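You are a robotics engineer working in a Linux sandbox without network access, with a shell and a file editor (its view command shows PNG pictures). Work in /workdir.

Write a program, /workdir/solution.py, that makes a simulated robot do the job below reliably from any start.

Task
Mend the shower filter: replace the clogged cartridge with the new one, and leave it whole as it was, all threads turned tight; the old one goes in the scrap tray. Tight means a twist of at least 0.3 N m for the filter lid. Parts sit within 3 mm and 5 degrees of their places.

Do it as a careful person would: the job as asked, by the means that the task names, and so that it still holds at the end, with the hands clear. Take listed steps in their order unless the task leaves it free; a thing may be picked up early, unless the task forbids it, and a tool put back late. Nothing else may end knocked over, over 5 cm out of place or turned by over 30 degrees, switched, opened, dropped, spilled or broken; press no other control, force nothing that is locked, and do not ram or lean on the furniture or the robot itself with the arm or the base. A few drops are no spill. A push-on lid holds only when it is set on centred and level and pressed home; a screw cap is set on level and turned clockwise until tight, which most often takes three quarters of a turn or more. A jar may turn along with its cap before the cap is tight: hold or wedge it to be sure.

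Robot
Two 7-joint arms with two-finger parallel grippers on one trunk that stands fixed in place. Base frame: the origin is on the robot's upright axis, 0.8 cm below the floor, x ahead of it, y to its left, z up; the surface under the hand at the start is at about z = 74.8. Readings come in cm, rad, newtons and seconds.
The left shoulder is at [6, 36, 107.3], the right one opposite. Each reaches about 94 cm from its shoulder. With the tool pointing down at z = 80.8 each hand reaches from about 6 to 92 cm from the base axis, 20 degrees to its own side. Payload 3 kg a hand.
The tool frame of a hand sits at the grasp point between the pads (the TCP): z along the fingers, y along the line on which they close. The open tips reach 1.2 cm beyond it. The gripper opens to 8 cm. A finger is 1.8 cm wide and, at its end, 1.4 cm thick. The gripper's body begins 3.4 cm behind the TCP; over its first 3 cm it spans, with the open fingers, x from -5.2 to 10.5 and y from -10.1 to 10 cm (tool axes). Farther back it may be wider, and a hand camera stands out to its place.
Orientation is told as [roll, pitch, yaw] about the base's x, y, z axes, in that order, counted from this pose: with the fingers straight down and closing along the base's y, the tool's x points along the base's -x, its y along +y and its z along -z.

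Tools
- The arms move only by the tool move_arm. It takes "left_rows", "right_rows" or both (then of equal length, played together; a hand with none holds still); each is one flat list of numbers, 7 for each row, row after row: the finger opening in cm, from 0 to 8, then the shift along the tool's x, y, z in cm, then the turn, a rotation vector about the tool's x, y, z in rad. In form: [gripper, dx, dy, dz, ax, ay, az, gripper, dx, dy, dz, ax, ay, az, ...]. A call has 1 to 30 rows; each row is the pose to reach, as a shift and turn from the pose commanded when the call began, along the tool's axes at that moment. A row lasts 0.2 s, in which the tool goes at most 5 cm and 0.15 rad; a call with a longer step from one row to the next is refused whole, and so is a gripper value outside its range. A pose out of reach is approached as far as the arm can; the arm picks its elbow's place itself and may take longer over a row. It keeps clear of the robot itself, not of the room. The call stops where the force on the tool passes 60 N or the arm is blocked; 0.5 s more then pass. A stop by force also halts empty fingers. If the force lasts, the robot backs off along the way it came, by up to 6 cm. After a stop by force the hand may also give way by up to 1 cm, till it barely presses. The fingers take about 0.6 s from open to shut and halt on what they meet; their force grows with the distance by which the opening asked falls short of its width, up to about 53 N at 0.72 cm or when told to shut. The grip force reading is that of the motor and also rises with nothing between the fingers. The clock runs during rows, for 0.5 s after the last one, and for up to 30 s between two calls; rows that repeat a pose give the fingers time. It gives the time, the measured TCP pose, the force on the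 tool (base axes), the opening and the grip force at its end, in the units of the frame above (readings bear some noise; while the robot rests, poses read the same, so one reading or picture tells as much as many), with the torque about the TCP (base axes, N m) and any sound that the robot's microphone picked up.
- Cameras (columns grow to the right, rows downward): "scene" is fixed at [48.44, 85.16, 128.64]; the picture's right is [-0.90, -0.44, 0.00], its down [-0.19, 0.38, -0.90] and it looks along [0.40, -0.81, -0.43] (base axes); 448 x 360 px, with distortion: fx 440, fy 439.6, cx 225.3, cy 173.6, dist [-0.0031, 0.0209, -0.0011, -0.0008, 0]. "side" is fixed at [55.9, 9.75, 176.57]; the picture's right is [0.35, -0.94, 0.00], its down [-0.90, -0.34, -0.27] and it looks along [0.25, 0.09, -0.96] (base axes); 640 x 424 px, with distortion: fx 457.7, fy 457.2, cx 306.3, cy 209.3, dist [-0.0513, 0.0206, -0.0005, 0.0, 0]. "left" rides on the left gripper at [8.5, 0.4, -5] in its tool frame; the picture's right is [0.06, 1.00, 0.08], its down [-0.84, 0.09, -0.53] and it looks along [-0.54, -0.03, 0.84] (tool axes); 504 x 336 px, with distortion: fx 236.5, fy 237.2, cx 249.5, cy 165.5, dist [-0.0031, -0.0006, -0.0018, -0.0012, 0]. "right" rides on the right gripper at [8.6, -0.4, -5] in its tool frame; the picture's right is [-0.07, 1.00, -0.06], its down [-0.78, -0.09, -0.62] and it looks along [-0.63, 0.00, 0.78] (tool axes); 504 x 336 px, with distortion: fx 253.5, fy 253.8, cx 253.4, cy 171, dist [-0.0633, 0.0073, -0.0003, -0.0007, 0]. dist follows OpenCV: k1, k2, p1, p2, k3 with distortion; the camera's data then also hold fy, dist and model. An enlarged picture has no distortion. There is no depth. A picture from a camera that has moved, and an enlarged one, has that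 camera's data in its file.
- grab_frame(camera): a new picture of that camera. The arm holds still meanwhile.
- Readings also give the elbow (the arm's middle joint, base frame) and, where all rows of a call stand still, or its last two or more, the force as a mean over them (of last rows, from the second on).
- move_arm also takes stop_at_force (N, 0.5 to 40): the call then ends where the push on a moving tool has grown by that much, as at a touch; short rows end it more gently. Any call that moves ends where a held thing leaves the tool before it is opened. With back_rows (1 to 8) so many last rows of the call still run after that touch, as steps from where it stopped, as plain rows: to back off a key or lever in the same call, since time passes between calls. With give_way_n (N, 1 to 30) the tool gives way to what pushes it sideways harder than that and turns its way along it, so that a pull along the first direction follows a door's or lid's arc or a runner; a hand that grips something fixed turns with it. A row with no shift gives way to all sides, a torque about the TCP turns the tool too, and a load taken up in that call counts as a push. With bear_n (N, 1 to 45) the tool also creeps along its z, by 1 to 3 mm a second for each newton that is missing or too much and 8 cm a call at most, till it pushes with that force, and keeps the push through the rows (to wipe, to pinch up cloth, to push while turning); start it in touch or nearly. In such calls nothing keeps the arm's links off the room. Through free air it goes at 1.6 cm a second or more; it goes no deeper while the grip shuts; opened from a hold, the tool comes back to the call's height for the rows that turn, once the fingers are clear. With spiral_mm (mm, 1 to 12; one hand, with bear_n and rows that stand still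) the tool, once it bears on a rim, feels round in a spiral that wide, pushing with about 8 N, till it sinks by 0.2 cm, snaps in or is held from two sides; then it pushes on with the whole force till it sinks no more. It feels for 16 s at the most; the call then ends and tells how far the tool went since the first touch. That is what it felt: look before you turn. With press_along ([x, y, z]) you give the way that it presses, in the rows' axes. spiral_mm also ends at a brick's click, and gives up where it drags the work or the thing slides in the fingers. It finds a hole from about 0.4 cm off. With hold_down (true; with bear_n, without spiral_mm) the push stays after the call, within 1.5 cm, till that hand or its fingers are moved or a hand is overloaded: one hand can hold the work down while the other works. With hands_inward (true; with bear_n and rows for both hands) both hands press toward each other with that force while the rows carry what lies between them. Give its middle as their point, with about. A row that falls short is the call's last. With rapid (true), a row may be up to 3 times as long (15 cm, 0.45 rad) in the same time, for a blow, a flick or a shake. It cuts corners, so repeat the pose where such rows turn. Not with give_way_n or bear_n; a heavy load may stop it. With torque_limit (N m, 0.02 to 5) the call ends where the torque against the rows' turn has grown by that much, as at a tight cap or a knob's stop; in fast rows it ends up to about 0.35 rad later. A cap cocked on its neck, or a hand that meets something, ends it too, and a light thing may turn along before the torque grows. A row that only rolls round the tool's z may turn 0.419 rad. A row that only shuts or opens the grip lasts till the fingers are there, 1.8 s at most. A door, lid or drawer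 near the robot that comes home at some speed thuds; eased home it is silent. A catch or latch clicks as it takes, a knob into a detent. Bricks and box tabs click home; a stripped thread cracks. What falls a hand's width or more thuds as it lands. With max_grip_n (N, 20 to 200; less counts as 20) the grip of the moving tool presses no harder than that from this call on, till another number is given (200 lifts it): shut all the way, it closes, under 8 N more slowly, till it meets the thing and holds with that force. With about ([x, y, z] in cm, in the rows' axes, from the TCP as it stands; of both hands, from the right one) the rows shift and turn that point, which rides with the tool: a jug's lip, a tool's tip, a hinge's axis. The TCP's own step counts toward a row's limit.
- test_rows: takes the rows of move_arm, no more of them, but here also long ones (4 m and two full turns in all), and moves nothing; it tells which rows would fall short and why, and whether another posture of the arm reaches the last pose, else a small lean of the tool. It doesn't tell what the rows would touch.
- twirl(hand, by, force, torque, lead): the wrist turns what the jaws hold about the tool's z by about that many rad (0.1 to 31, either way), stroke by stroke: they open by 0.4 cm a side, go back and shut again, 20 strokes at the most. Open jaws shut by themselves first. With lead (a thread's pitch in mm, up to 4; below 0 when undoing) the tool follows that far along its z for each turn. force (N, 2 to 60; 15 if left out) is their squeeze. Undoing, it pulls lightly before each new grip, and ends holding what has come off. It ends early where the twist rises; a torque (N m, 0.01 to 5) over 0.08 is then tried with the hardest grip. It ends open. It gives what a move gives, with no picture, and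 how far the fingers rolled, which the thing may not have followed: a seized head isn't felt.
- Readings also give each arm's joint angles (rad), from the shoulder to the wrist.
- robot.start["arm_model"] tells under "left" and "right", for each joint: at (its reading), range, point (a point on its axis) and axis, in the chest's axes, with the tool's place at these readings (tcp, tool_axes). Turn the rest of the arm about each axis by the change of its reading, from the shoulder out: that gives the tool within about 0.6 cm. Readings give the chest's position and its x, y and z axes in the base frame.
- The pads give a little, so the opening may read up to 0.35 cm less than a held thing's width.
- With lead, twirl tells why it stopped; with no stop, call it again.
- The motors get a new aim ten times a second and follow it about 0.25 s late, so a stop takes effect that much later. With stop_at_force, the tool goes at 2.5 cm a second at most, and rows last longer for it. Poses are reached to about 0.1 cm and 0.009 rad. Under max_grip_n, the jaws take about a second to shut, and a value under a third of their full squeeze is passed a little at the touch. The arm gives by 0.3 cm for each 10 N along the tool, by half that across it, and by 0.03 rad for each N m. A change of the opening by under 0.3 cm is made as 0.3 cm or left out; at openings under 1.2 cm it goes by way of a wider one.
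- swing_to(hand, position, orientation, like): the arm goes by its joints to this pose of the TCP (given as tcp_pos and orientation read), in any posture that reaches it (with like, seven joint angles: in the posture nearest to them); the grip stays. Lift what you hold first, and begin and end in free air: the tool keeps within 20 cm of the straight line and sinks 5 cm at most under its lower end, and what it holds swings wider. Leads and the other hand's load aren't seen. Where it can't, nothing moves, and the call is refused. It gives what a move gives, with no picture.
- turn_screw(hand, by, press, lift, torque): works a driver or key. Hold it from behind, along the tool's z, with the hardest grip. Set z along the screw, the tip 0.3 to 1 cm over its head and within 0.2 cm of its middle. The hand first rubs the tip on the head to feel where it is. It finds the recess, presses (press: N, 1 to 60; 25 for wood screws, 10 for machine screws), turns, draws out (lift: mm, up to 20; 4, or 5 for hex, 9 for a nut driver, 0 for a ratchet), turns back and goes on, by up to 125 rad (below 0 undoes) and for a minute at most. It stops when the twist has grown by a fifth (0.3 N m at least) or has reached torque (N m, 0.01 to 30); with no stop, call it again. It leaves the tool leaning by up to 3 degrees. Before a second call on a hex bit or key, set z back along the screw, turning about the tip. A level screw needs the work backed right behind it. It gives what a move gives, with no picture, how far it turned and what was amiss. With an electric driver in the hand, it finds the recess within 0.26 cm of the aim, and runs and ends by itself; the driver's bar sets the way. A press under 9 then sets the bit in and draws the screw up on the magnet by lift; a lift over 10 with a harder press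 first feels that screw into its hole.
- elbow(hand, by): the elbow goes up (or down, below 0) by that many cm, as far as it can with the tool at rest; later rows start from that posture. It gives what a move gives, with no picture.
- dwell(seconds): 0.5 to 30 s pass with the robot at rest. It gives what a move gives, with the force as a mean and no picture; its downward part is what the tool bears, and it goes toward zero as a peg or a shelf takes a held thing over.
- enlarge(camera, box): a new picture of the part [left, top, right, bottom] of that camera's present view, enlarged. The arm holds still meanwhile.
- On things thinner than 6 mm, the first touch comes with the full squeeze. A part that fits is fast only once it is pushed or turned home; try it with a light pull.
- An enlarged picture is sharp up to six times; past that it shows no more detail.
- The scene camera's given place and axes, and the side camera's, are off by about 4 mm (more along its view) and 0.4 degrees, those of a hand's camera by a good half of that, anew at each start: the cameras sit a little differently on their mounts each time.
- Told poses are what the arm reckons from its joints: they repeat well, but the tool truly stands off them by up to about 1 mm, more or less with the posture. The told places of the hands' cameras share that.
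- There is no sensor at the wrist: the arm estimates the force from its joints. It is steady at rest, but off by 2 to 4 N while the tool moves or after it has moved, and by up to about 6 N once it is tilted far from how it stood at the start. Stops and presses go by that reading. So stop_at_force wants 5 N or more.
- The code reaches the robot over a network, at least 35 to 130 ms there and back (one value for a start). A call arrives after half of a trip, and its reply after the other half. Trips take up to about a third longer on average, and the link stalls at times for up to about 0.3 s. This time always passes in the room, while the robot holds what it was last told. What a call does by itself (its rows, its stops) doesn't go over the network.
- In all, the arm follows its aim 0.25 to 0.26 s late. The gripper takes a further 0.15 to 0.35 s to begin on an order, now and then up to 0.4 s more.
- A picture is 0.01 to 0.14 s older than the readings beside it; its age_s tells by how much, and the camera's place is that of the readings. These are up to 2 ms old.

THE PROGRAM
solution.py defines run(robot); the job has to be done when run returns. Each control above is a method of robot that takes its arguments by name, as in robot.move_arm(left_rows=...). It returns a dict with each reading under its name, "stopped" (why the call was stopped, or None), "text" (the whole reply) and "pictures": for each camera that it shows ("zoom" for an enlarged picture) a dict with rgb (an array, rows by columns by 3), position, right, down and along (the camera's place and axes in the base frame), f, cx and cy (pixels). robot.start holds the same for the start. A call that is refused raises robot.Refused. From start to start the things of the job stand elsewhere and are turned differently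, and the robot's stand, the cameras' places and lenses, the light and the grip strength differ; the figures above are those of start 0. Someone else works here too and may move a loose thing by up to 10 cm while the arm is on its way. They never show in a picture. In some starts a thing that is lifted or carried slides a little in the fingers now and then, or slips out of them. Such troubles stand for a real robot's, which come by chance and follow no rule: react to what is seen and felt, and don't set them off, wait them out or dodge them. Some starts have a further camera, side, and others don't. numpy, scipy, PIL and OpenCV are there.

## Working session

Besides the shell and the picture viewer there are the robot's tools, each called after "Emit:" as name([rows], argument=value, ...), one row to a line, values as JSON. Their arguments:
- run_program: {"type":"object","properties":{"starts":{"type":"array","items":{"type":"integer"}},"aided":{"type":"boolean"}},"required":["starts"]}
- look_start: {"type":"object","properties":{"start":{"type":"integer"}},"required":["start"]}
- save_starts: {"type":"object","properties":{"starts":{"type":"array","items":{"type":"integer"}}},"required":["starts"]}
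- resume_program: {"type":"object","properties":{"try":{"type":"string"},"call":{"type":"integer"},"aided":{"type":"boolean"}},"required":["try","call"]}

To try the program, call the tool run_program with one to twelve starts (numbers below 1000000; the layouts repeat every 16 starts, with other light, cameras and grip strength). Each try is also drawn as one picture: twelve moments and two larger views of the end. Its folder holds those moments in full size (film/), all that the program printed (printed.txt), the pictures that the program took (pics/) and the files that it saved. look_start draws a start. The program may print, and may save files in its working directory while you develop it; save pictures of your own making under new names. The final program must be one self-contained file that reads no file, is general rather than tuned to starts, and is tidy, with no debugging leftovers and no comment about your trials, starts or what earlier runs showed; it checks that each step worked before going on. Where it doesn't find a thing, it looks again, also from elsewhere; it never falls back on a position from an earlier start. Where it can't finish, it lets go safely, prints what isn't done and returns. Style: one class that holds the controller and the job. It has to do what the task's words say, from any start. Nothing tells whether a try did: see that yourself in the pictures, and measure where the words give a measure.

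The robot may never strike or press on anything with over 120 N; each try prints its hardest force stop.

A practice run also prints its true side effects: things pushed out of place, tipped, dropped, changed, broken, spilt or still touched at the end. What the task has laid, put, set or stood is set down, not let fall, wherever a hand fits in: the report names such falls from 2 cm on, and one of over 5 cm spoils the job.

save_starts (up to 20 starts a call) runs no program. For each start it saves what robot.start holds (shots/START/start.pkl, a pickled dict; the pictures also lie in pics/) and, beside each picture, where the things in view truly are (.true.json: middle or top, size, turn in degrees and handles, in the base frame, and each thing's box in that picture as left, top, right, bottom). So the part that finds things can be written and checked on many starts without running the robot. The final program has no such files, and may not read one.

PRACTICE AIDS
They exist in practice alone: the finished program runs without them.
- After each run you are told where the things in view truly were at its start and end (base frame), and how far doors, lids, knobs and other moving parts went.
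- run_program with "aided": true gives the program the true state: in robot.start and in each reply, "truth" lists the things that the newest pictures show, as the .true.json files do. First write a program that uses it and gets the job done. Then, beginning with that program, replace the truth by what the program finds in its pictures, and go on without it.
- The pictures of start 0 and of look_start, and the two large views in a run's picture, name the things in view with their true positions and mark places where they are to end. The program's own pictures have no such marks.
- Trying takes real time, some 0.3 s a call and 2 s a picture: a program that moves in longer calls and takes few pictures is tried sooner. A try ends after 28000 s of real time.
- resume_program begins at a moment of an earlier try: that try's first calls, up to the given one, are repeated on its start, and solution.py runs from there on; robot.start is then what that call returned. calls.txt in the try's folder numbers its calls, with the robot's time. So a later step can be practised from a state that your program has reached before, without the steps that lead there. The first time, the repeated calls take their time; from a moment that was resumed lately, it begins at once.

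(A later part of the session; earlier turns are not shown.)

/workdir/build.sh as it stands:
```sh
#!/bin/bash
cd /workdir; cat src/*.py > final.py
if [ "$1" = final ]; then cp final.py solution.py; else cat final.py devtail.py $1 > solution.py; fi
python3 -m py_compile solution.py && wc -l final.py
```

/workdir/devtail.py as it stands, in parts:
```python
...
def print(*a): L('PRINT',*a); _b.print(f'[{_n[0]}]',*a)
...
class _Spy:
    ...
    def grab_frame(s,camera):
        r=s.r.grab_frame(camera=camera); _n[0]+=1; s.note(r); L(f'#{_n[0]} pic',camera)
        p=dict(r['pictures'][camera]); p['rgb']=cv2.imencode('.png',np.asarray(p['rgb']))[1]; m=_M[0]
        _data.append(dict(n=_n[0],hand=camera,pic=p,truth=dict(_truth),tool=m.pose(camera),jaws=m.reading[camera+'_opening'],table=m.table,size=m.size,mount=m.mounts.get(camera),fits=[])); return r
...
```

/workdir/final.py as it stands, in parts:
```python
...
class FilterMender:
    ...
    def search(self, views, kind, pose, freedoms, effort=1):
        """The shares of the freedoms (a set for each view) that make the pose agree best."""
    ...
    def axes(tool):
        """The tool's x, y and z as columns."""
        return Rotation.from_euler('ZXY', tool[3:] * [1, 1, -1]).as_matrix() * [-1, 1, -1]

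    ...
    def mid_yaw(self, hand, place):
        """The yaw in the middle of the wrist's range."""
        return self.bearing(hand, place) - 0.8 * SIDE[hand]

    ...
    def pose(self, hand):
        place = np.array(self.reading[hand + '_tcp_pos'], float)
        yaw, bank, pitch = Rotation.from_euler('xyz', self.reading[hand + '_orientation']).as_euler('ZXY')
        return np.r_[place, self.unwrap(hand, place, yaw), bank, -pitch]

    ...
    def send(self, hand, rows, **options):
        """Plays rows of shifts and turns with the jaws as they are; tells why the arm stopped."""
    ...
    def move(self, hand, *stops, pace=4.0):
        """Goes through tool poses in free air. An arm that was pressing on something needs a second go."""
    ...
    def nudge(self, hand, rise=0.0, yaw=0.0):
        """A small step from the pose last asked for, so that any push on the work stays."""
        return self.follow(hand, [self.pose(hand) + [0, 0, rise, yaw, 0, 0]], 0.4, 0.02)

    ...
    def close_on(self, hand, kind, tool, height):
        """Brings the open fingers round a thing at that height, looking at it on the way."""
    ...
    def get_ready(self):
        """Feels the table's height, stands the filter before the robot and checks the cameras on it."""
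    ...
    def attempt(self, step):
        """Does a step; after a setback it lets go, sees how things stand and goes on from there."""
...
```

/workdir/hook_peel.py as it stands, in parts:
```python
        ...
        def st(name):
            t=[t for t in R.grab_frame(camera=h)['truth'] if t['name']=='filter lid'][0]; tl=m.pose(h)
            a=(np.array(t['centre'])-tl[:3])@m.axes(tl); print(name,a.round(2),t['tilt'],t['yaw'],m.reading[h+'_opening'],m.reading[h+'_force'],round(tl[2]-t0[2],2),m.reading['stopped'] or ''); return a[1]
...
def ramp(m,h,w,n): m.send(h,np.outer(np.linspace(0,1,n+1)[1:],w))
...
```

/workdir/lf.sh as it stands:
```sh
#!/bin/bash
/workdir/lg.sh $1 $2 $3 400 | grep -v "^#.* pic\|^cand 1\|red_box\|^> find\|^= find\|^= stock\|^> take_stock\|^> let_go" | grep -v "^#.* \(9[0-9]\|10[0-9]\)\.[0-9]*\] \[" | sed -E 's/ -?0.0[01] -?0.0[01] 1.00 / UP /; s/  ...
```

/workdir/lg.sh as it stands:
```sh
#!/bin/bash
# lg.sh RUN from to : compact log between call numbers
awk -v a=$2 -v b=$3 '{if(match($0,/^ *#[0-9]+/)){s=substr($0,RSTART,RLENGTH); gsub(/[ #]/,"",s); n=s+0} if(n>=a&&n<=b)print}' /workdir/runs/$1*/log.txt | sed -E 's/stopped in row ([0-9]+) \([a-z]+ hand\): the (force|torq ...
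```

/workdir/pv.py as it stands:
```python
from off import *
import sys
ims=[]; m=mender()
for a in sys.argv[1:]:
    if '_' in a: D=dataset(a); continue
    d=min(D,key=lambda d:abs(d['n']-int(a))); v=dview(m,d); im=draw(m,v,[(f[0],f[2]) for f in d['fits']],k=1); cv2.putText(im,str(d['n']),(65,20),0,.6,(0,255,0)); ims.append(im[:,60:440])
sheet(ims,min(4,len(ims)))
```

```bash
cd /workdir && cat > sz.py <<'E'
import re,glob,sys
out=[]
for f in sorted(sum([glob.glob(f'runs/{p}*/log.txt') for p in sys.argv[1:]],[])):
    s=open(f).read(); m=re.search(r'= get_ready.*size ([\d.]+)',s)
    r=re.search(r'> release lid \[(\S+) (\S+)',s)
    if not(m and r): continue
    t=re.search(r'lid \(.*truth@\d+ \[(\S+), (\S+)\]',s[r.end():])
    if t: out.append((float(m[1]),f[5:17].replace('_start',':').strip('/lo'),round(((float(t[1])-float(r[1]))**2+(float(t[2])-float(r[2]))**2)**.5,1)))
print(len(out)); print(' '.join(f'{a:.3f}'+(f'<<{b} {c}>>' if c>.7 else '') for a,b,c in sorted(out)))
E
python3 sz.py 02 03 04[0-3]; for r in 043_start131 043_start133 042_start117 042_start106; do grep -o '= get_ready.*size [0-9.]*' runs/$r/log.txt | sed 's/.*size/size/' | head -1; done
```

```text
59
0.873 0.876 0.876 0.881 0.889 0.890 0.891 0.891 0.899 0.926<<043:127 1.2>> 0.930 0.931 0.934 0.936<<042:114 1.3>> 0.938 0.944<<043:126 0.8>> 0.948 0.954 0.955 0.956 0.956 0.959<<025:7 1.1>> 0.963 0.972 0.974<<043:129 1.2>> 0.977 0.977 0.983 0.992 0.993 0.996 0.998 0.999 1.001 1.002<<023:4 2.9>> 1.005 1.005 1.007 1.007 1.007 1.008<<041:106 3.0>> 1.008 1.008 1.009 1.011 1.014 1.015 1.015 1.017 1.017 1.018 1.021 1.023 1.025 1.027<<040:29 1.0>> 1.029 1.029<<040:21 1.8>> 1.033<<041:109 7.4>> 1.036
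size 0.876
size 1.025
size 1.015
size 1.007
```

```bash
cd /workdir && cat > sz.py <<'E'
import re,glob,sys,collections
out=collections.defaultdict(list)
for f in sorted(sum([glob.glob(f'runs/{p}*/log.txt') for p in sys.argv[1:]],[])):
    s=open(f).read()
    for r in re.finditer(r'> release (\w+) \[(\S+) (\S+) \S+ \S+ \S+ (\S+)',s):
        if float(r[4])<.99: continue
        t=re.search(r[1]+r' \(.*truth@(\d+) \[(\S+), (\S+)\]',s[r.end():r.end()+900])
        o=re.search(r'\] \[(\S+), (\S+), (\S+)\] F',s[r.end():])
        if t: out[r[1]+(' lean' if abs(float(o[2]))>.1 else '')].append((f[5:17].replace('_start',':').strip('/lo')+'#'+t[1],round(((float(t[2])-float(r[2]))**2+(float(t[3])-float(r[3]))**2)**.5,1)))
for k,v in out.items(): print(k,len(v),[x for x in v if x[1]>.7])
E
python3 sz.py 02 03 04[0-3]
```

```text
filter 30 [('022:4#37', 2.5), ('041:107#342', 0.8)]
lid 50 [('025:7#199', 1.1), ('043:127#121', 1.2), ('043:129#139', 1.2)]
old lean 57 [('041:106#459', 1.5)]
loaded 43 []
filter lean 103 [('023:13#37', 1.4), ('023:4#138', 2.5), ('042:120#130', 3.7)]
loaded lean 9 []
new 4 []
clogged 6 []
new lean 1 [('025:7#606', 0.9)]
lid lean 4 [('042:117#286', 0.8)]
housing lean 1 []
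housing 1 []
```

```bash
cd /workdir && cat hook_cling.py hook_work.py; ls -d runs/03* | tr '\n' ' '; grep -h PRINT runs/042_start117/log.txt | head -8 | cut -c1-120
```

```text
def _hook(m):
    def mend():
        m.attempt(m.get_ready); h='right'; rng=np.random.default_rng(1); R=m.robot.r
        def tr():
            t=[t for t in R.grab_frame(camera=h)['truth'] if t['name']=='filter lid']; return np.array(t[0]['centre']),t[0]['tilt']
        def jaw(o,**k): m.jaws[h]=o; m.send(h,np.zeros((3,6)),**k)
        mid=m.mid_yaw(h,m.things['filter']); m.close_on(h,'filter',np.r_[0,0,0,mid,0,0],10.1); z=m.pose(h)[2]; c,_=tr()
        for mode in ('30','20+200','200'):
            n=0; out=''
            for i in range(70):
                m.move(h,np.r_[c[:2]+rng.normal(size=2)*0.12,z+rng.normal()*0.15,mid+rng.uniform(-.2,.2),0,0])
                for f in mode.split('+'): jaw(0,max_grip_n=int(f))
                jaw(8); c,tilt=tr(); t=m.pose(h); a=(c-t[:3])@m.axes(t)[:,1]
                if abs(a)>0.75:
                    out+=f' {i}'
                    for turn in (.15,-.3,.15,.3):
                        m.nudge(h,yaw=turn); jaw(0); jaw(8); c,tilt=tr(); t=m.pose(h); a=(c-t[:3])@m.axes(t)[:,1]; out+='+'
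                        if abs(a)<0.75: break
                    else: print(mode,out,'STUCK'); return
            print(mode,'clings',out,'force',m.reading['right_finger_force'])
    m.mend=mend
def _hook(m):
    m.spun=True; t=m.tighten_lid; n=[0]
    def tl():
        r=t(); n[0]+=1; print('tighten',r,m.things['filter'][7]); return r and n[0]>1
    m.tighten_lid=tl
runs/030_start19 runs/030_start21 runs/030_start23 runs/030_start26 runs/030_start27 runs/030_start29 runs/030_start3 runs/030_start36 runs/030_start4 runs/030_start52 runs/030_start7 runs/030_start84 runs/031_start7 runs/032_start3 runs/033_start7 runs/034_start7 runs/035_start3 runs/036_start7 runs/037_start7 runs/038_start3 runs/039_start19 runs/039_start21 runs/039_start26 runs/039_start3 PRINT Setback: the filter is not where it was.
PRINT Setback: the lid is not where it was.
PRINT The filter is mended.
```

```bash
cd /workdir && cat runs/039_start*/printed.txt | cut -c1-150; cat > hook_cling.py <<'E'
def _hook(m):
    def mend():
        m.attempt(m.get_ready); h='right'; rng=np.random.default_rng(1); R=m.robot.r
        def tr():
            t=[t for t in m.reading.get('truth') or R.grab_frame(camera=h)['truth'] if t['name']=='filter lid']; return np.array(t[0]['centre']),t[0]['tilt']
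        def jaw(o,**k): m.jaws[h]=o; m.send(h,np.zeros((3,6)),**k)
        mid=m.mid_yaw(h,m.things['filter']); m.close_on(h,'filter',np.r_[0,0,0,mid,0,0],10.1); z=m.pose(h)[2]; c,_=tr()
        for lean in (0.92,0.3,0.15,0):
            out=''
            for i in range(60):
                m.move(h,np.r_[c[:2]+rng.normal(size=2)*0.12,z+rng.normal()*0.15-0.3*lean,mid+rng.uniform(-.2,.2),0,lean])
                jaw(0)
                jaw(8); c,tilt=tr(); t=m.pose(h); a=(c-t[:3])@m.axes(t)[:,1]
                if abs(a)>0.75 or m.reading[h+'_opening']<7.5:
                    out+=f' {i}'
                    for turn in (.15,-.3,.15,.3,-.3):
                        m.nudge(h,yaw=turn); jaw(0); jaw(8); c,tilt=tr(); t=m.pose(h); a=(c-t[:3])@m.axes(t)[:,1]; out+='+'
                        if abs(a)<0.75: break
                    else: print(lean,out,'STUCK'); return
            print(lean,'clings',out)
    m.mend=mend
E
./build.sh hook_cling.py
```

```text
[97] Setback: the lid has slipped out.
[237] Setback: there is no room for the lid.
[239] While setting down: there is no room for the lid.
[270] Setback: the lid is not where it was.
[459] tighten True 0.0
[596] Setback: there is no room for the lid.
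[598] While setting down: there is no room for the lid.
[627] Setback: the lid is not where it was.
[648] Setback: the lid is not where it was.
[669] Setback: the lid is not where it was.
[690] Setback: the lid is not where it was.
[711] Setback: the lid is not where it was.
[732] Setback: the lid is not where it was.
[753] Setback: the lid is not where it was.
[774] Setback: the lid is not where it was.
[792] Setback: the lid is not where it was.
[813] Setback: the lid is not where it was.
[838] Setback: the lid is not where it was.
[840] Not done: screwing the lid tight, putting the filter back.
[212] Setback: there is no room for the lid.
[214] While setting down: there is no room for the lid.
[247] Setback: the lid is not where it was.
[464] tighten True 0.014886720258705348
[637] Setback: there is no room for the lid.
[639] While setting down: there is no room for the lid.
[778] tighten True 0.016815285614150424
[797] The filter is mended.
[193] Setback: there is no room for the lid.
[195] While setting down: there is no room for the lid.
[393] tighten True 0.03331810135597922
[518] Setback: there is no room for the lid.
[520] While setting down: there is no room for the lid.
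[621] tighten True 0.016176103107027474
[640] The filter is mended.
[217] Setback: there is no room for the lid.
[219] While setting down: there is no room for the lid.
[432] tighten True 0.0
[569] Setback: there is no room for the lid.
[571] While setting down: there is no room for the lid.
[688] tighten True 0.0
[707] The filter is mended.
1195 final.py
```

Emit:
run_program(starts=[127,129,117,7,131,106], aided=true)

```text
start 127: the program ran to its end; ended at 1212 s after 784 calls; force stops 0; side effects: filter housing was pushed out of place; picture: runs/050_start127/film.png
truly, at the start (base frame, cm): new cartridge middle [79.7, 21.4, 80.2], turned -60.0 degrees; filter lid middle [78.8, -2.4, 85.2], turned 175.0 degrees; scrap tray top [81.2, -18.9, 76.1], turned 95.0 degrees; scrap tray middle [81.2, -18.9, 77.2], turned 95.0 degrees
truly, at the end (base frame, cm): new cartridge middle [79.7, 21.4, 80.2], turned -60.0 degrees; filter lid middle [65.6, -0.3, 84.0], turned 166.0 degrees; scrap tray top [81.2, -18.9, 76.1], turned 95.0 degrees; filter housing middle [65.6, -0.3, 78.4], turned -110.0 degrees; shower filter kit board middle [82.6, -2.5, 75.2], turned -94.0 degrees; scrap tray middle [81.2, -18.9, 77.2], turned 95.0 degrees; sauna pail kit board middle [75.0, -2.0, 48.9], turned -94.0 degrees; filter leaflet middle [105.4, -5.9, 87.8], turned -87.0 degrees
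[244] 0.92 clings 
[424] 0.3 clings 
[604] 0.15 clings 
[784] 0 clings

start 129: the program ran to its end; ended at 1239 s after 800 calls; force stops 0; side effects: filter housing was pushed out of place; picture: runs/050_start129/film.png
truly, at the start (base frame, cm): new cartridge middle [77.6, 34.0, 80.0], turned 126.0 degrees; filter lid middle [80.3, 11.2, 85.1], turned 141.0 degrees; scrap tray top [82.5, -8.2, 75.7], turned 93.0 degrees; scrap tray middle [82.5, -8.2, 76.8], turned 93.0 degrees; filter housing middle [80.3, 11.2, 79.3], turned -101.0 degrees; shower filter kit board middle [82.5, 10.3, 74.8], turned -87.0 degrees
truly, at the end (base frame, cm): new cartridge middle [77.6, 34.0, 80.0], turned 126.0 degrees; filter lid middle [69.9, -1.9, 83.9], turned 128.0 degrees; scrap tray top [82.5, -8.2, 75.7], turned 93.0 degrees; filter housing middle [69.9, -1.9, 78.1], turned -98.0 degrees; scrap tray middle [82.5, -8.2, 76.8], turned 93.0 degrees; shower filter kit board middle [82.5, 10.3, 74.8], turned -87.0 degrees; sauna pail kit board middle [74.9, 9.8, 48.5], turned -87.0 degrees; filter leaflet middle [113.2, 2.9, 87.4], turned -82.0 degrees
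[257] 0.92 clings 
[437] 0.3 clings 
[617] 0.15 clings 
[800] 0 clings  15+

start 117: the program ran to its end; ended at 1262 s after 790 calls; force stops 0; side effects: filter housing was pushed out of place; picture: runs/050_start117/film.png
truly, at the start (base frame, cm): new cartridge middle [79.8, 30.0, 79.4], turned -106.0 degrees; filter lid middle [79.2, 4.7, 84.8], turned 161.0 degrees; scrap tray top [82.2, -10.7, 74.9], turned 85.0 degrees; scrap tray middle [82.2, -10.7, 76.0], turned 85.0 degrees; filter housing middle [79.2, 4.7, 78.6], turned -91.0 degrees; shower filter kit board middle [82.8, 5.9, 73.9], turned -89.0 degrees
truly, at the end (base frame, cm): new cartridge middle [79.8, 30.0, 79.4], turned -106.0 degrees; filter lid middle [64.4, 1.6, 83.6], turned 175.0 degrees; scrap tray top [82.2, -10.7, 74.9], turned 85.0 degrees; filter housing middle [64.4, 1.6, 77.5], turned -78.0 degrees; shower filter kit board middle [82.8, 5.9, 73.9], turned -89.0 degrees; scrap tray middle [82.2, -10.7, 76.0], turned 85.0 degrees
[250] 0.92 clings  37++
[430] 0.3 clings 
[610] 0.15 clings 
[790] 0 clings

start 7: the program ran to its end; ended at 1134 s after 736 calls; force stops 0; side effects: filter housing was pushed out of place; filter lid is still touched; picture: runs/050_start7/film.png
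truly, at the start (base frame, cm): new cartridge middle [76.7, 28.5, 79.3], turned 9.0 degrees; filter lid middle [77.9, 3.6, 84.2], turned 36.0 degrees; scrap tray top [82.1, -13.1, 75.2], turned 104.0 degrees; scrap tray middle [82.1, -13.1, 76.4], turned 104.0 degrees; filter housing middle [77.9, 3.7, 78.6], turned -88.0 degrees
truly, at the end (base frame, cm): new cartridge middle [76.7, 28.5, 79.3], turned 9.0 degrees; filter lid middle [61.8, -1.5, 83.0], turned 33.0 degrees; scrap tray top [82.1, -13.1, 75.2], turned 104.0 degrees; filter housing middle [61.6, -1.5, 77.4], turned -81.0 degrees; shower filter kit board middle [81.5, 6.0, 74.1], turned -87.0 degrees; scrap tray middle [82.1, -13.1, 76.4], turned 104.0 degrees
[247] 0.92 clings  52+
[427] 0.3 clings 
[607] 0.15 clings 
[736] 0  37+++++ STUCK

start 131: the program ran to its end; ended at 1274 s after 792 calls; force stops 0; side effects: filter housing was pushed out of place; picture: runs/050_start131/film.png
truly, at the start (base frame, cm): new cartridge middle [77.5, 32.2, 79.8], turned -42.0 degrees; filter lid middle [80.3, 14.0, 84.2], turned -85.0 degrees; scrap tray top [84.3, -2.3, 75.9], turned 97.0 degrees; scrap tray middle [84.3, -2.3, 76.9], turned 97.0 degrees
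truly, at the end (base frame, cm): new cartridge middle [77.5, 32.2, 79.8], turned -42.0 degrees; filter lid middle [66.5, -0.6, 83.0], turned -80.0 degrees; scrap tray top [84.3, -2.3, 75.9], turned 97.0 degrees; filter housing middle [66.5, -0.6, 77.9], turned -80.0 degrees; scrap tray middle [84.3, -2.3, 76.9], turned 97.0 degrees; shower filter kit board middle [82.7, 13.7, 74.9], turned -84.0 degrees
[246] 0.92 clings  14+
[426] 0.3 clings 
[606] 0.15 clings 
[792] 0 clings  26+ 41+

start 106: the program ran to its end; ended at 850 s after 540 calls; force stops 0; side effects: filter housing was pushed out of place; filter lid is still touched; picture: runs/050_start106/film.png
truly, at the start (base frame, cm): new cartridge middle [77.6, 28.0, 80.5], turned 4.0 degrees; filter lid middle [79.0, 11.5, 85.6], turned -81.0 degrees; scrap tray top [82.5, -7.2, 76.1], turned -100.0 degrees; scrap tray middle [82.5, -7.2, 77.2], turned -100.0 degrees; filter housing middle [79.0, 11.5, 79.8], turned -81.0 degrees; shower filter kit board middle [81.8, 9.2, 75.1], turned -87.0 degrees
truly, at the end (base frame, cm): new cartridge middle [77.6, 28.0, 80.5], turned 4.0 degrees; filter lid middle [49.8, 3.3, 84.3], turned -66.0 degrees; scrap tray top [82.5, -7.2, 76.1], turned -100.0 degrees; filter housing middle [50.4, 3.3, 78.5], turned -66.0 degrees; shower filter kit board middle [81.8, 9.2, 75.1], turned -87.0 degrees; scrap tray middle [82.5, -7.2, 77.2], turned -100.0 degrees
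[243] 0.92 clings 
[423] 0.3 clings 
[540] 0.15  33+++++ STUCK
```

```bash
cd /workdir && python3 - <<'E'
s=open('hook_peel.py').read()
s=s[:s.index('VAR=[')]+'''def wipe(z,y,bank=0):
    def f(m,h,st):
        ramp(m,h,[0,0,z,0,0,0],3)
        if bank: ramp(m,h,[0,0,0,bank,0,0],4)
        st('pressed')
        for k in range(3): ramp(m,h,[0,y*np.cos(bank)/3,-y*np.sin(bank)/3,0,0,0],3); st('wipe')
        if bank: ramp(m,h,[0,0,0,-bank,0,0],4)
        ramp(m,h,[0,0,-z,0,0,0],3); ramp(m,h,[0,-y,0,0,0,0],4)
    return f
VAR=[('w1',wipe(.8,3)),('w2',wipe(1.4,3)),('w3',wipe(1,-3,.25)),('w4',wipe(1.4,3))]
'''
open('hook_peel.py','w').write(s)
E
./build.sh hook_peel.py
```

```text
1195 final.py
```

Emit:
resume_program(try="043_start127", call=120, aided=true)

```text
start 127: the program ran to its end; ended at 304 s after 54 calls; force stops 0; side effects: filter housing was pushed out of place; picture: runs/051_start127/film.png
truly, at the start (base frame, cm): new cartridge middle [79.7, 21.4, 80.2], turned -60.0 degrees; filter lid middle [78.8, -2.4, 85.2], turned 175.0 degrees; scrap tray top [81.2, -18.9, 76.1], turned 95.0 degrees; scrap tray middle [81.2, -18.9, 77.2], turned 95.0 degrees
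truly, at the end (base frame, cm): new cartridge middle [79.7, 21.4, 80.2], turned -60.0 degrees; filter lid middle [63.5, -19.7, 77.3], turned 78.0 degrees; clogged cartridge middle [64.0, 0.4, 79.8], turned 34.0 degrees; scrap tray top [81.2, -18.9, 76.1], turned 95.0 degrees; scrap tray middle [81.2, -18.9, 77.2], turned 95.0 degrees; filter housing middle [64.0, 0.4, 78.4], turned 34.0 degrees; shower filter kit board middle [82.6, -2.5, 75.2], turned -94.0 degrees; sauna pail kit board middle [75.0, -2.0, 48.9], turned -94.0 degrees; filter leaflet middle [105.4, -5.9, 87.8], turned -87.0 degrees
[1] pressed [-0.03  1.19  0.19] 1 90.0 8.0 [-2.9, 0.2, 13.8] -0.06 
[2] wipe [-0.   1.1 -0.5] 15 89.0 7.96 [-3.5, 3.8, 11.6] -0.14 
[3] wipe [-0.01  1.13 -0.5 ] 15 90.0 7.96 [-1.3, 3.9, 11.3] -0.14 
[4] wipe [-0.04  1.14 -0.62] 17 89.0 7.96 [-0.7, 4.0, 10.2] -0.16 
[8] == w1 [-0.04  1.23  0.13] 1 90.0 8.0 [1.1, -1.1, -1.2] 0.0 
[9] pressed [-0.02  1.2   0.17] 0 89.0 8.0 [-7.8, -2.2, 25.6] -0.1 
[10] wipe [-0.05  1.12 -0.68] 17 89.0 8.0 [-5.6, -1.9, 21.2] -0.24 
[11] wipe [-0.04  1.1  -0.64] 18 89.0 8.0 [-4.9, 6.5, 21.9] -0.19 
[12] wipe [-0.06  1.12 -0.66] 18 89.0 8.0 [-2.3, 7.6, 21.3] -0.21 
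[16] == w2 [-0.03  1.17  0.14] 1 90.0 8.0 [1.0, -0.9, -1.7] 0.01 
[18] pressed [-0.02  1.21  0.21] 13 89.0 8.0 [-6.0, -8.1, 34.6] 0.71 
[19] wipe [-0.05  1.16  0.25] 12 90.0 8.0 [1.7, -9.0, 32.4] 0.74 
[20] wipe [-0.07  1.27  0.25] 11 90.0 8.0 [3.7, -8.4, 31.7] 0.76 
[21] wipe [-0.03  1.16  0.25] 11 90.0 8.0 [2.5, -11.2, 32.7] 0.74 
[26] == w3 [-0.01  1.23  0.16] 1 90.0 8.0 [0.3, 0.7, 0.0] 0.03 
[27] pressed [-0.04  1.15  0.16] 1 89.0 8.0 [-9.0, -2.6, 27.1] -0.11 
[28] wipe [-0.    1.17 -0.66] 18 89.0 8.0 [-4.7, 1.5, 21.9] -0.21 
[29] wipe [-0.08  1.15 -0.65] 18 90.0 8.0 [-2.5, 7.4, 21.3] -0.2 
[30] wipe [-0.02  1.11 -0.65] 18 90.0 8.0 [-1.8, 7.7, 21.6] -0.2 
[34] == w4 [0.8  0.02 0.24] 0 78.0 8.0 [1.4, -0.1, -1.0] 0.01
```

Emit:
resume_program(try="043_start129", call=138, aided=true)

```text
start 129: the program ran to its end; ended at 350 s after 54 calls; force stops 0; side effects: filter housing was pushed out of place; picture: runs/052_start129/film.png
truly, at the start (base frame, cm): new cartridge middle [77.6, 34.0, 80.0], turned 126.0 degrees; filter lid middle [80.3, 11.2, 85.1], turned 141.0 degrees; scrap tray top [82.5, -8.2, 75.7], turned 93.0 degrees; scrap tray middle [82.5, -8.2, 76.8], turned 93.0 degrees; filter housing middle [80.3, 11.2, 79.3], turned -101.0 degrees; shower filter kit board middle [82.5, 10.3, 74.8], turned -87.0 degrees
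truly, at the end (base frame, cm): new cartridge middle [77.6, 34.0, 80.0], turned 126.0 degrees; filter lid middle [64.5, -21.1, 77.0], turned 65.0 degrees; clogged cartridge middle [66.3, 0.0, 79.6], turned -81.0 degrees; scrap tray top [82.5, -8.2, 75.7], turned 93.0 degrees; filter housing middle [66.3, 0.0, 78.1], turned -81.0 degrees; scrap tray middle [82.5, -8.2, 76.8], turned 93.0 degrees; shower filter kit board middle [82.5, 10.3, 74.8], turned -87.0 degrees
[1] pressed [-0.16  1.08  0.15] 2 60.0 8.0 [-5.7, -0.9, 14.0] -0.06 
[2] wipe [-0.17  1.04 -0.19] 8 60.0 7.96 [-5.4, 3.3, 13.0] -0.09 
[3] wipe [-0.21  1.05 -0.17] 9 60.0 7.96 [-3.0, 3.7, 12.4] -0.07 
[4] wipe [-0.22  0.99 -0.27] 10 60.0 7.96 [-3.3, 5.7, 11.2] -0.07 
[8] == w1 [-0.18  1.12  0.19] 1 61.0 8.0 [-1.4, 0.4, -0.1] 0.0 
[9] pressed [-0.2   1.18  0.19] 1 60.0 8.0 [-12.1, -1.6, 26.3] -0.14 
[10] wipe [-0.24  1.06 -0.5 ] 14 60.0 8.0 [-9.6, 1.8, 22.2] -0.22 
[11] wipe [-0.27  0.98 -0.6 ] 15 60.0 7.98 [-7.7, 7.7, 21.2] -0.2 
[12] wipe [-0.18  1.08 -0.58] 15 60.0 7.98 [-7.5, 8.3, 20.4] -0.18 
[16] == w2 [-0.26  1.12  0.2 ] 1 61.0 8.0 [-2.2, -0.3, -0.6] 0.01 
[18] pressed [-0.2   1.13  0.21] 13 60.0 8.0 [-8.2, -8.6, 32.9] 0.74 
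[19] wipe [-0.19  1.09  0.31] 11 60.0 8.0 [-0.1, -10.9, 34.9] 0.73 
[20] wipe [-0.27  1.16  0.27] 11 61.0 8.0 [3.5, -8.4, 33.1] 0.71 
[21] wipe [-0.25  1.12  0.31] 11 61.0 8.0 [1.7, -10.3, 31.6] 0.74 
[26] == w3 [-0.23  1.15  0.29] 1 61.0 8.0 [-2.2, -1.4, -0.1] 0.0 
[27] pressed [-0.23  1.03 -0.01] 5 61.0 8.0 [-7.7, -5.6, 26.0] -0.13 
[28] wipe [-0.28  0.99 -0.59] 15 61.0 8.0 [-6.5, -0.4, 22.0] -0.2 
[29] wipe [-0.3   1.03 -0.58] 15 61.0 8.0 [-5.1, 7.7, 22.5] -0.18 
[30] wipe [-0.29  0.98 -0.57] 15 61.0 8.0 [-6.2, 8.2, 23.0] -0.17 
[34] == w4 [-0.44  1.07  0.2 ] 0 65.0 8.0 [-2.5, -0.3, 2.1] -0.09
```

```bash
cd /workdir && cat > sz.py <<'E'
import re,glob,sys,collections
n=0
for f in sorted(sum([glob.glob(f'runs/{p}*/log.txt') for p in sys.argv[1:]],[])):
    ctx='';last={'l':8,'r':8}
    for l in open(f):
        s=l.strip()
        if s.startswith('>'): ctx=s.split()[1]
        m=re.match(r'#(\d+) t\S+ (\w) n(\d+) .* F \[(\S+), (\S+), (\S+)\].* o ([\d.]+)',s)
        if m:
            o=float(m[7]); F=sum(float(m[i])**2 for i in (4,5))**.5
            if m[3]=='3' and ctx=='hold_housing' and last[m[2]]<6.5 and o>last[m[2]]+.15:
                n+=1
                if F>12 or o<7.8: print(f[5:18],m[1],m[2],round(F),o,end=' | ')
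            last[m[2]]=o
print(n)
E
python3 sz.py 02 03 04[0-3] | cut -c1-1500; ./lg.sh 042_start117 120 150 140 | head -50
```

```text
1185
#120 t284.0 r n3 [64.95 -0.2 84.47] [-0.003 -0.003 -1.051] F [2.5 -2.0 0.0] tw 0.13 o 6.21 
#121 t285.1 r n2 [65.02 -0.15 84.5] [-0.003 -0.003 -1.051] F [-0.3 -4.3 10.9] tw 0.12 o 6.21 
#122 t289.7 r n20 [65.11 -0.09 84.71] [-0.005 0.005 -2.536] F [4.0 0.6 9.6] tw 0.02 o 6.21 
#123 t290.7 r n2 [65.01 -0.23 84.72] [-0.003 0.002 -2.534] F [3.2 0.4 1.5] tw -0.04 o 6.21 
#124 t292.4 r n3 [64.99 -0.24 84.72] [0.004 0.007 -2.534] F [2.7 -0.6 0.4] tw -0.03 o 7.11 
#125 t295.6 r n13 [65.01 -0.23 84.67] [-0.003 0.0 -1.058] F [0.5 -2.2 1.6] tw 0.07 o 7.11 
#126 pic right
= fit_resting filter ([65.01 -0.22 73.42 UP 1.01 1.06],0.44) truth@126 [65.0 -0.2] foot 73.3 tilt 0 yaw -28.0 | part@126 foot 81.4 yaw 8.0
#127 t296.8 r n1 [65.0 -0.18 84.72] [0.005 -0.004 -1.049] F [1.0 -1.7 1.3] tw 0.05 o 7.11 
#128 t298.9 r n3 [65.0 -0.21 84.67] [0.003 -0.002 -1.049] F [0.8 -1.6 1.5] tw 0.09 o 6.14 
#129 t300.0 r n2 [65.04 -0.18 84.66] [0.002 -0.001 -1.049] F [-1.4 -3.0 10.3] tw 0.10 o 6.14 
#130 t304.6 r n20 [65.02 -0.05 84.79] [0.002 0.002 -2.538] F [-0.9 -1.4 10.0] tw 0.02 o 6.14 
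#131 t305.7 r n2 [64.96 -0.16 84.78] [0.0 0.004 -2.538] F [0.3 -0.5 1.1] tw -0.01 o 6.14 
#132 t307.3 r n3 [64.96 -0.16 84.78] [0.0 0.004 -2.538] F [0.1 -1.3 0.9] tw -0.01 o 7.04 
#133 t310.3 r n12 [64.97 -0.19 84.81] [0.005 -0.003 -1.058] F [2.9 -1.5 0.1] tw 0.07 o 7.04 
#134 pic right
= fit_resting filter ([64.97 -0.15 73.39 UP 1.01 1.18],0.46) truth@134 [64.9 -0.1] foot 73.3 tilt 0 yaw 9.0 | part@134 foot 81.5 yaw -77.0
#135 t311.4 r n1 [64.98 -0.19 84.82] [0.0 0.004 -1.047] F [2.4 -0.5 0.9] tw 0.05 o 7.04 
#136 t313.5 r n3 [64.98 -0.2 84.81] [0.0 0.004 -1.047] F [2.5 -0.6 0.9] tw 0.04 o 6.16 
#137 t314.6 r n2 [65.04 -0.13 84.83] [0.0 0.004 -1.047] F [0.0 -2.5 11.1] tw 0.03 o 6.16 
#138 t319.2 r n20 [65.06 -0.14 84.84] [0.0 0.005 -2.538] F [2.6 -2.7 8.2] tw -0.05 o 6.16 
#139 t320.0 r n1 [64.98 -0.12 84.83] [0.0 0.004 -2.538] F [2.2 -3.7 0.9] tw 0.02 o 6.16 
= spin_lid 0.78
#140 pic right
= fit_resting filter ([65.04 -0.14 73.36 UP 1.01 1.25],0.46) truth@140 [65.1 -0.1] foot 73.3 tilt 0 yaw 18.0 | part@140 foot 81.5 yaw -162.0
#141 t321.7 r n4 [64.97 -0.14 86.28] [0.0 0.004 -2.538] F [3.2 0.9 -1.2] tw 0.07 o 6.16 
#142 pic right
= fit flank ([65.10 -0.14 73.48 UP 1.01 0.00],0.53) truth@142 [65.1 -0.1] foot 73.3 tilt 0 yaw 18.0
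= fit flank ([65.08 -0.18 75.09 UP 1.01 0.00],0.30) truth@142 [65.1 -0.1] foot 73.3 tilt 0 yaw 18.0
> lift
#143 t323.1 r n3 [65.0 -0.16 89.09] [-0.002 -0.005 -2.538] F [0.6 -1.3 -0.1] tw 0.00 o 6.16 
#144 pic right
= fit lid ([65.04 -0.14 85.89 0.01 0.00 1.00 1.01 0.00],0.48) truth@144 [65.1 -0.1] foot 85.8 tilt 1 yaw -162.0
= fit lid ([65.05 -0.13 85.89 0.01 0.00 1.00 1.01 0.00],0.49) truth@144 [65.1 -0.1] foot 85.8 tilt 1 yaw -162.0
> set_down [63.28 -20.00] 73.36
#145 t328.8 r n24 [63.58 -17.0 79.33] [0.0 0.005 -2.768] F [2.2 -1.4 1.6] tw 0.09 o 6.16 
#146 t330.1 r n3 [63.15 -20.05 79.36] [0.0 0.005 -2.808] F [1.3 0.2 0.7] tw 0.14 o 6.16 
#147 pic right
= fit lid ([63.24 -20.06 76.15 -0.00 -0.00 1.00 1.01 0.00],0.48) truth@147 [63.2 -20.0] foot 76.1 tilt 0 yaw -178.0
= fit lid ([63.26 -20.05 76.14 -0.01 -0.00 1.00 1.01 0.00],0.49) truth@147 [63.2 -20.0] foot 76.1 tilt 0 yaw -178.0
#148 t331.3 r n2 [63.22 -19.92 79.45] [0.002 0.005 -2.808] F [1.2 -0.9 0.8] tw 0.03 o 6.16 
#149 t334.4 r n18 [63.32 -19.96 76.64] [0.0 0.003 -2.817] F [2.6 -0.8 1.2] tw -0.03 o 6.16 STOP12 force
#150 t335.7 r n13 [63.25 -19.95 76.63] [0.0 0.003 -2.817] F [2.5 -0.7 -0.6] tw 0.06 o 6.16 STOP3 force
> release lid [63.33 -19.96 73.42 UP 1.01 0.00]
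> unhand right lid
```

```bash
cd /workdir && ./lg.sh 042_start117 151 166 140 | head -30; for r in 127 129; do ./lg.sh 043_start$r 75 138 120 | grep -E ' r n(3|12|13) ' | awk '{printf "%s:%s:%s ", $1,$4,$NF}'; echo; done
```

```text
#151 t341.7 r n3 [63.26 -19.94 76.63] [0.0 0.003 -2.817] F [2.4 -0.8 -0.4] tw 0.06 o 6.17 
#152 pic right
= fit_resting lid ([63.32 -19.95 73.41 UP 1.01 0.00],0.48) truth@152 [63.3 -19.9] foot 73.3 tilt 0 yaw -178.0
#153 t343.4 r n4 [63.28 -20.06 82.58] [0.0 0.003 -2.817] F [2.0 -1.7 -0.4] tw 0.07 o 6.18 
> discard_old
> pull_old
> hold_housing
#154 t348.9 r n24 [62.48 -26.26 100.51] [-0.005 -0.002 1.484] F [1.2 -1.2 0.8] tw -0.01 o 6.18 
#155 t352.9 r n17 [62.1 -30.96 104.38] [0.003 0.004 0.007] F [3.3 -2.1 0.1] tw 0.04 o 6.19 
#156 t358.3 l n24 [64.01 15.84 98.52] [0.004 1.018 1.031] F [1.5 0.6 0.8] tw 0.35 o 8.0  heard: thud
#157 t362.4 l n17 [65.14 7.76 78.91] [-0.178 1.554 1.398] F [0.9 -0.1 1.2] tw 0.21 o 8.0 
#158 pic left
= fit_resting clogged ([65.03 -0.03 73.31 UP 1.01 0.00],0.48) truth@158 [65.1 -0.1] foot 73.3 tilt 0 yaw 18.0 | part@158 foot 74.2 yaw 18.0
#159 t363.4 l n1 [64.99 5.59 78.87] [-0.044 1.55 1.527] F [-0.4 0.5 -0.6] tw 0.23 o 8.0 
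#160 t366.4 l n11 [65.06 0.35 78.93] [0.26 1.546 1.831] F [1.8 0.2 0.4] tw 0.27 o 8.0 
#161 t368.0 l n3 [65.01 0.38 78.96] [0.271 1.546 1.839] F [0.5 0.4 -0.5] tw 0.20 o 5.88 
#162 t373.4 r n24 [64.89 -5.14 95.98] [0.0 -0.548 1.44] F [1.3 -1.3 1.1] tw 0.17 o 7.96 
#163 t375.1 r n5 [64.96 -2.83 87.37] [-0.002 -0.597 1.573] F [0.7 -2.5 1.0] tw 0.22 o 7.96 
#164 t377.9 r n11 [65.08 -0.04 83.18] [0.002 -0.599 1.573] F [1.3 -2.4 1.6] tw 0.28 o 7.96 
#165 t380.0 r n3 [65.06 -0.03 83.18] [0.002 -0.599 1.573] F [1.1 -2.5 1.8] tw 0.18 o 4.55 
> draw_off housing
#166 t385.5 r n24 [65.03 -0.18 92.71] [0.002 -0.599 1.573] F [2.0 -2.7 -2.4] tw 0.20 o 4.55 
#75:n3:7.96 #89:n3:5.58 #93:n3:6.48 #94:n13:6.48 #97:n3:5.6 #101:n3:6.5 #102:n12:6.5 #105:n3:5.6 #112:n3:5.6 #115:n3:5.6 #120:n3:8.0 #122:n3:6.5 #124:n3:5.6 #125:n3:8.0 #127:n3:6.5 #129:n3:5.6 #130:n3:8.0 #132:n3:6.5 #134:n3:5.6 #135:n3:8.0 #137:n3:6.5 
#78:n3:5.85 #80:n3:7.94 #82:n3:5.87 #84:n3:7.98 #99:n3:5.83 #103:n3:6.75 #104:n12:6.75 #107:n3:5.87 #111:n3:6.76 #112:n13:6.76 #115:n3:5.87 #119:n3:6.76 #120:n12:6.76 #123:n3:5.87 #133:n3:5.83 #138:n3:8.0 
```

```bash
cd /workdir && for a in "041_start104 138 152" "041_start109 350 360" "042_start112 176 188" "043_start133 76 83"; do ./lg.sh $a 170 | grep -E '^= fit' | tail -2; echo; done; ./lf.sh 043_start132 236 262 150 | head -50
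```

```text
= fit_resting housing ([68.01 -2.65 73.01 -0.23 0.23 0.95 0.89 0.00],0.43) truth@147 [66.5 -0.3] foot 73.4 tilt 0 yaw -53.0
= fit_resting housing ([68.78 -4.32 73.32 -0.30 0.44 0.85 0.89 0.00],0.58) truth@152 [66.5 -0.3] foot 73.4 tilt 0 yaw -53.0

= fit old ([64.89 -1.22 85.12 -0.00 0.01 1.00 1.03 0.00],0.43) truth@353 [64.9 -1.1] foot 85.1 tilt 1 yaw 121.0
= fit_resting housing ([65.89 -0.55 74.48 UP 1.03 0.00],0.39) truth@356 [65.9 -0.7] foot 74.5 tilt 0 yaw 114.0

= fit old ([64.41 -0.36 85.50 0.00 -0.01 1.00 0.99 0.00],0.40) truth@182 [64.4 -0.4] foot 85.4 tilt 0 yaw -54.0
= fit_resting housing ([63.35 -0.07 74.76 UP 0.99 0.00],0.48) truth@185 [63.3 0.0] foot 74.8 tilt 0 yaw -47.0

= fit filter ([65.97 0.10 73.32 UP 1.02 0.39],0.31) truth@78 [66.0 0.1] foot 73.3 tilt 0 yaw -95.0 | part@78 foot 80.7 yaw -101.0
= fit filter ([64.87 0.17 73.28 UP 1.02 0.41],0.36) truth@83 [64.9 0.1] foot 73.3 tilt 0 yaw -95.0 | part@83 foot 80.7 yaw -101.0

#236 l n17 [65.78 7.53 80.11] [-0.456 1.555 1.116] F [0.2 -1.4 1.7] tw 0.26 o 7.96 
= rest clogged ([65.66 -0.49 74.38 UP 1.00 0.00],0.49) T [65.7 -0.4] foot 74.4 tilt 0 yaw 29.0 |  foot 75.3 yaw 29.0
#238 l n1 [65.7 5.11 79.96] [0.078 1.548 1.651] F [1.0 -0.5 1.6] tw 0.27 o 7.96 
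#239 l n11 [65.58 -0.04 80.01] [0.086 1.548 1.658] F [1.1 -0.4 1.6] tw 0.23 o 7.96 
#240 l n3 [65.6 -0.02 80.02] [0.126 1.548 1.699] F [0.9 -0.7 1.4] tw 0.24 o 5.75 
#242 r n5 [65.63 -3.32 88.38] [-0.002 -0.599 1.571] F [1.6 -0.2 1.4] tw 0.22 o 7.99 
#243 r n11 [65.54 -0.51 84.09] [0.0 -0.599 1.569] F [-1.0 -0.2 2.3] tw 0.26 o 7.99 
#244 r n3 [65.55 -0.52 84.12] [0.0 -0.599 1.569] F [-0.5 -0.3 1.0] tw 0.21 o 4.39 
> draw_off housing
= fit old ([65.61 -0.34 84.59 UP 1.00 0.00],0.33) T [65.6 -0.5] foot 84.0 tilt 1 yaw 29.0
= fit old ([65.60 -0.47 86.23 -0.00 0.06 1.00 1.00 0.00],0.28) T [65.6 -0.5] foot 84.0 tilt 1 yaw 29.0
> leave_housing
#249 l n3 [65.91 -0.26 80.32] [0.738 1.527 2.32] F [-0.6 -1.0 2.2] tw 0.17 o 7.99 stopped in row 1 (right hand): the held thing left the tool; the com
= fit housing ([65.07 -0.08 74.34 UP 1.00 0.00],0.14) T [65.4 -3.4] foot 73.2 tilt 90 yaw 0.0
#251 l n6 [65.59 7.61 81.0] [-0.108 1.546 1.462] F [1.5 -1.1 1.1] tw 0.24 o 7.99 
= rest housing ([64.95 -1.25 73.90 0.18 0.16 0.97 1.00 0.00],0.29) T [65.6 -3.4] foot 73.2 tilt 91 yaw -1.0
> set_down [83.92 -3.31] 76.08
#255 r n23 [83.72 -3.53 89.55] [0.005 -0.599 0.941] F [0.0 1.0 0.8] tw -0.11 o 0.0 
PRINT Setback: the old cartridge has slipped out.
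#256 r n3 [83.71 -3.53 89.53] [0.004 -0.599 0.941] F [0.2 0.7 0.8] tw -0.11 o 7.96 
```

```bash
cd /workdir && ./lg.sh 043_start132 245 250 230; python3 pv.py 043_start132 237 247 250 252; grep PRINT runs/043_start132/log.txt | head -5
```

```text
#245 t577.9 r n24 [65.57 -0.55 93.29] [-0.002 -0.593 1.571] F [2.2 -0.4 -26.7] tw 0.16 o 4.39 
#246 pic right
= fit old ([65.61 -0.34 84.59 -0.00 0.01 1.00 1.00 0.00],0.33) truth@246 [65.6 -0.5] foot 84.0 tilt 1 yaw 29.0
= fit old ([65.60 -0.47 86.23 -0.00 0.06 1.00 1.00 0.00],0.28) truth@246 [65.6 -0.5] foot 84.0 tilt 1 yaw 29.0
#247 t580.4 r n9 [67.86 -6.6 93.12] [0.03 -0.609 1.576] F [-11.7 11.5 -24.0] tw 0.32 o 4.45 
#248 t581.2 r n1 [68.82 -7.65 93.47] [-0.024 -0.602 1.576] F [-8.3 5.0 -5.1] tw -0.15 o 3.67 
> leave_housing
#249 t582.9 l n3 [65.91 -0.26 80.32] [0.738 1.527 2.32] F [-0.6 -1.0 2.2] tw 0.17 o 7.99 stopped in row 1 (right hand): the held thing left the tool; the commanded pose is now the
#250 pic left
= fit housing ([65.07 -0.08 74.34 UP 1.00 0.00],0.14) truth@250 [65.4 -3.4] foot 73.2 tilt 90 yaw 0.0
PRINT Setback: the lid is still on its thread.
PRINT Setback: the old cartridge has slipped out.
PRINT Setback: the old cartridge is out of reach.
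PRINT Setback: the left hand has no proper grip.
PRINT Setback: the old cartridge is out of reach.
```

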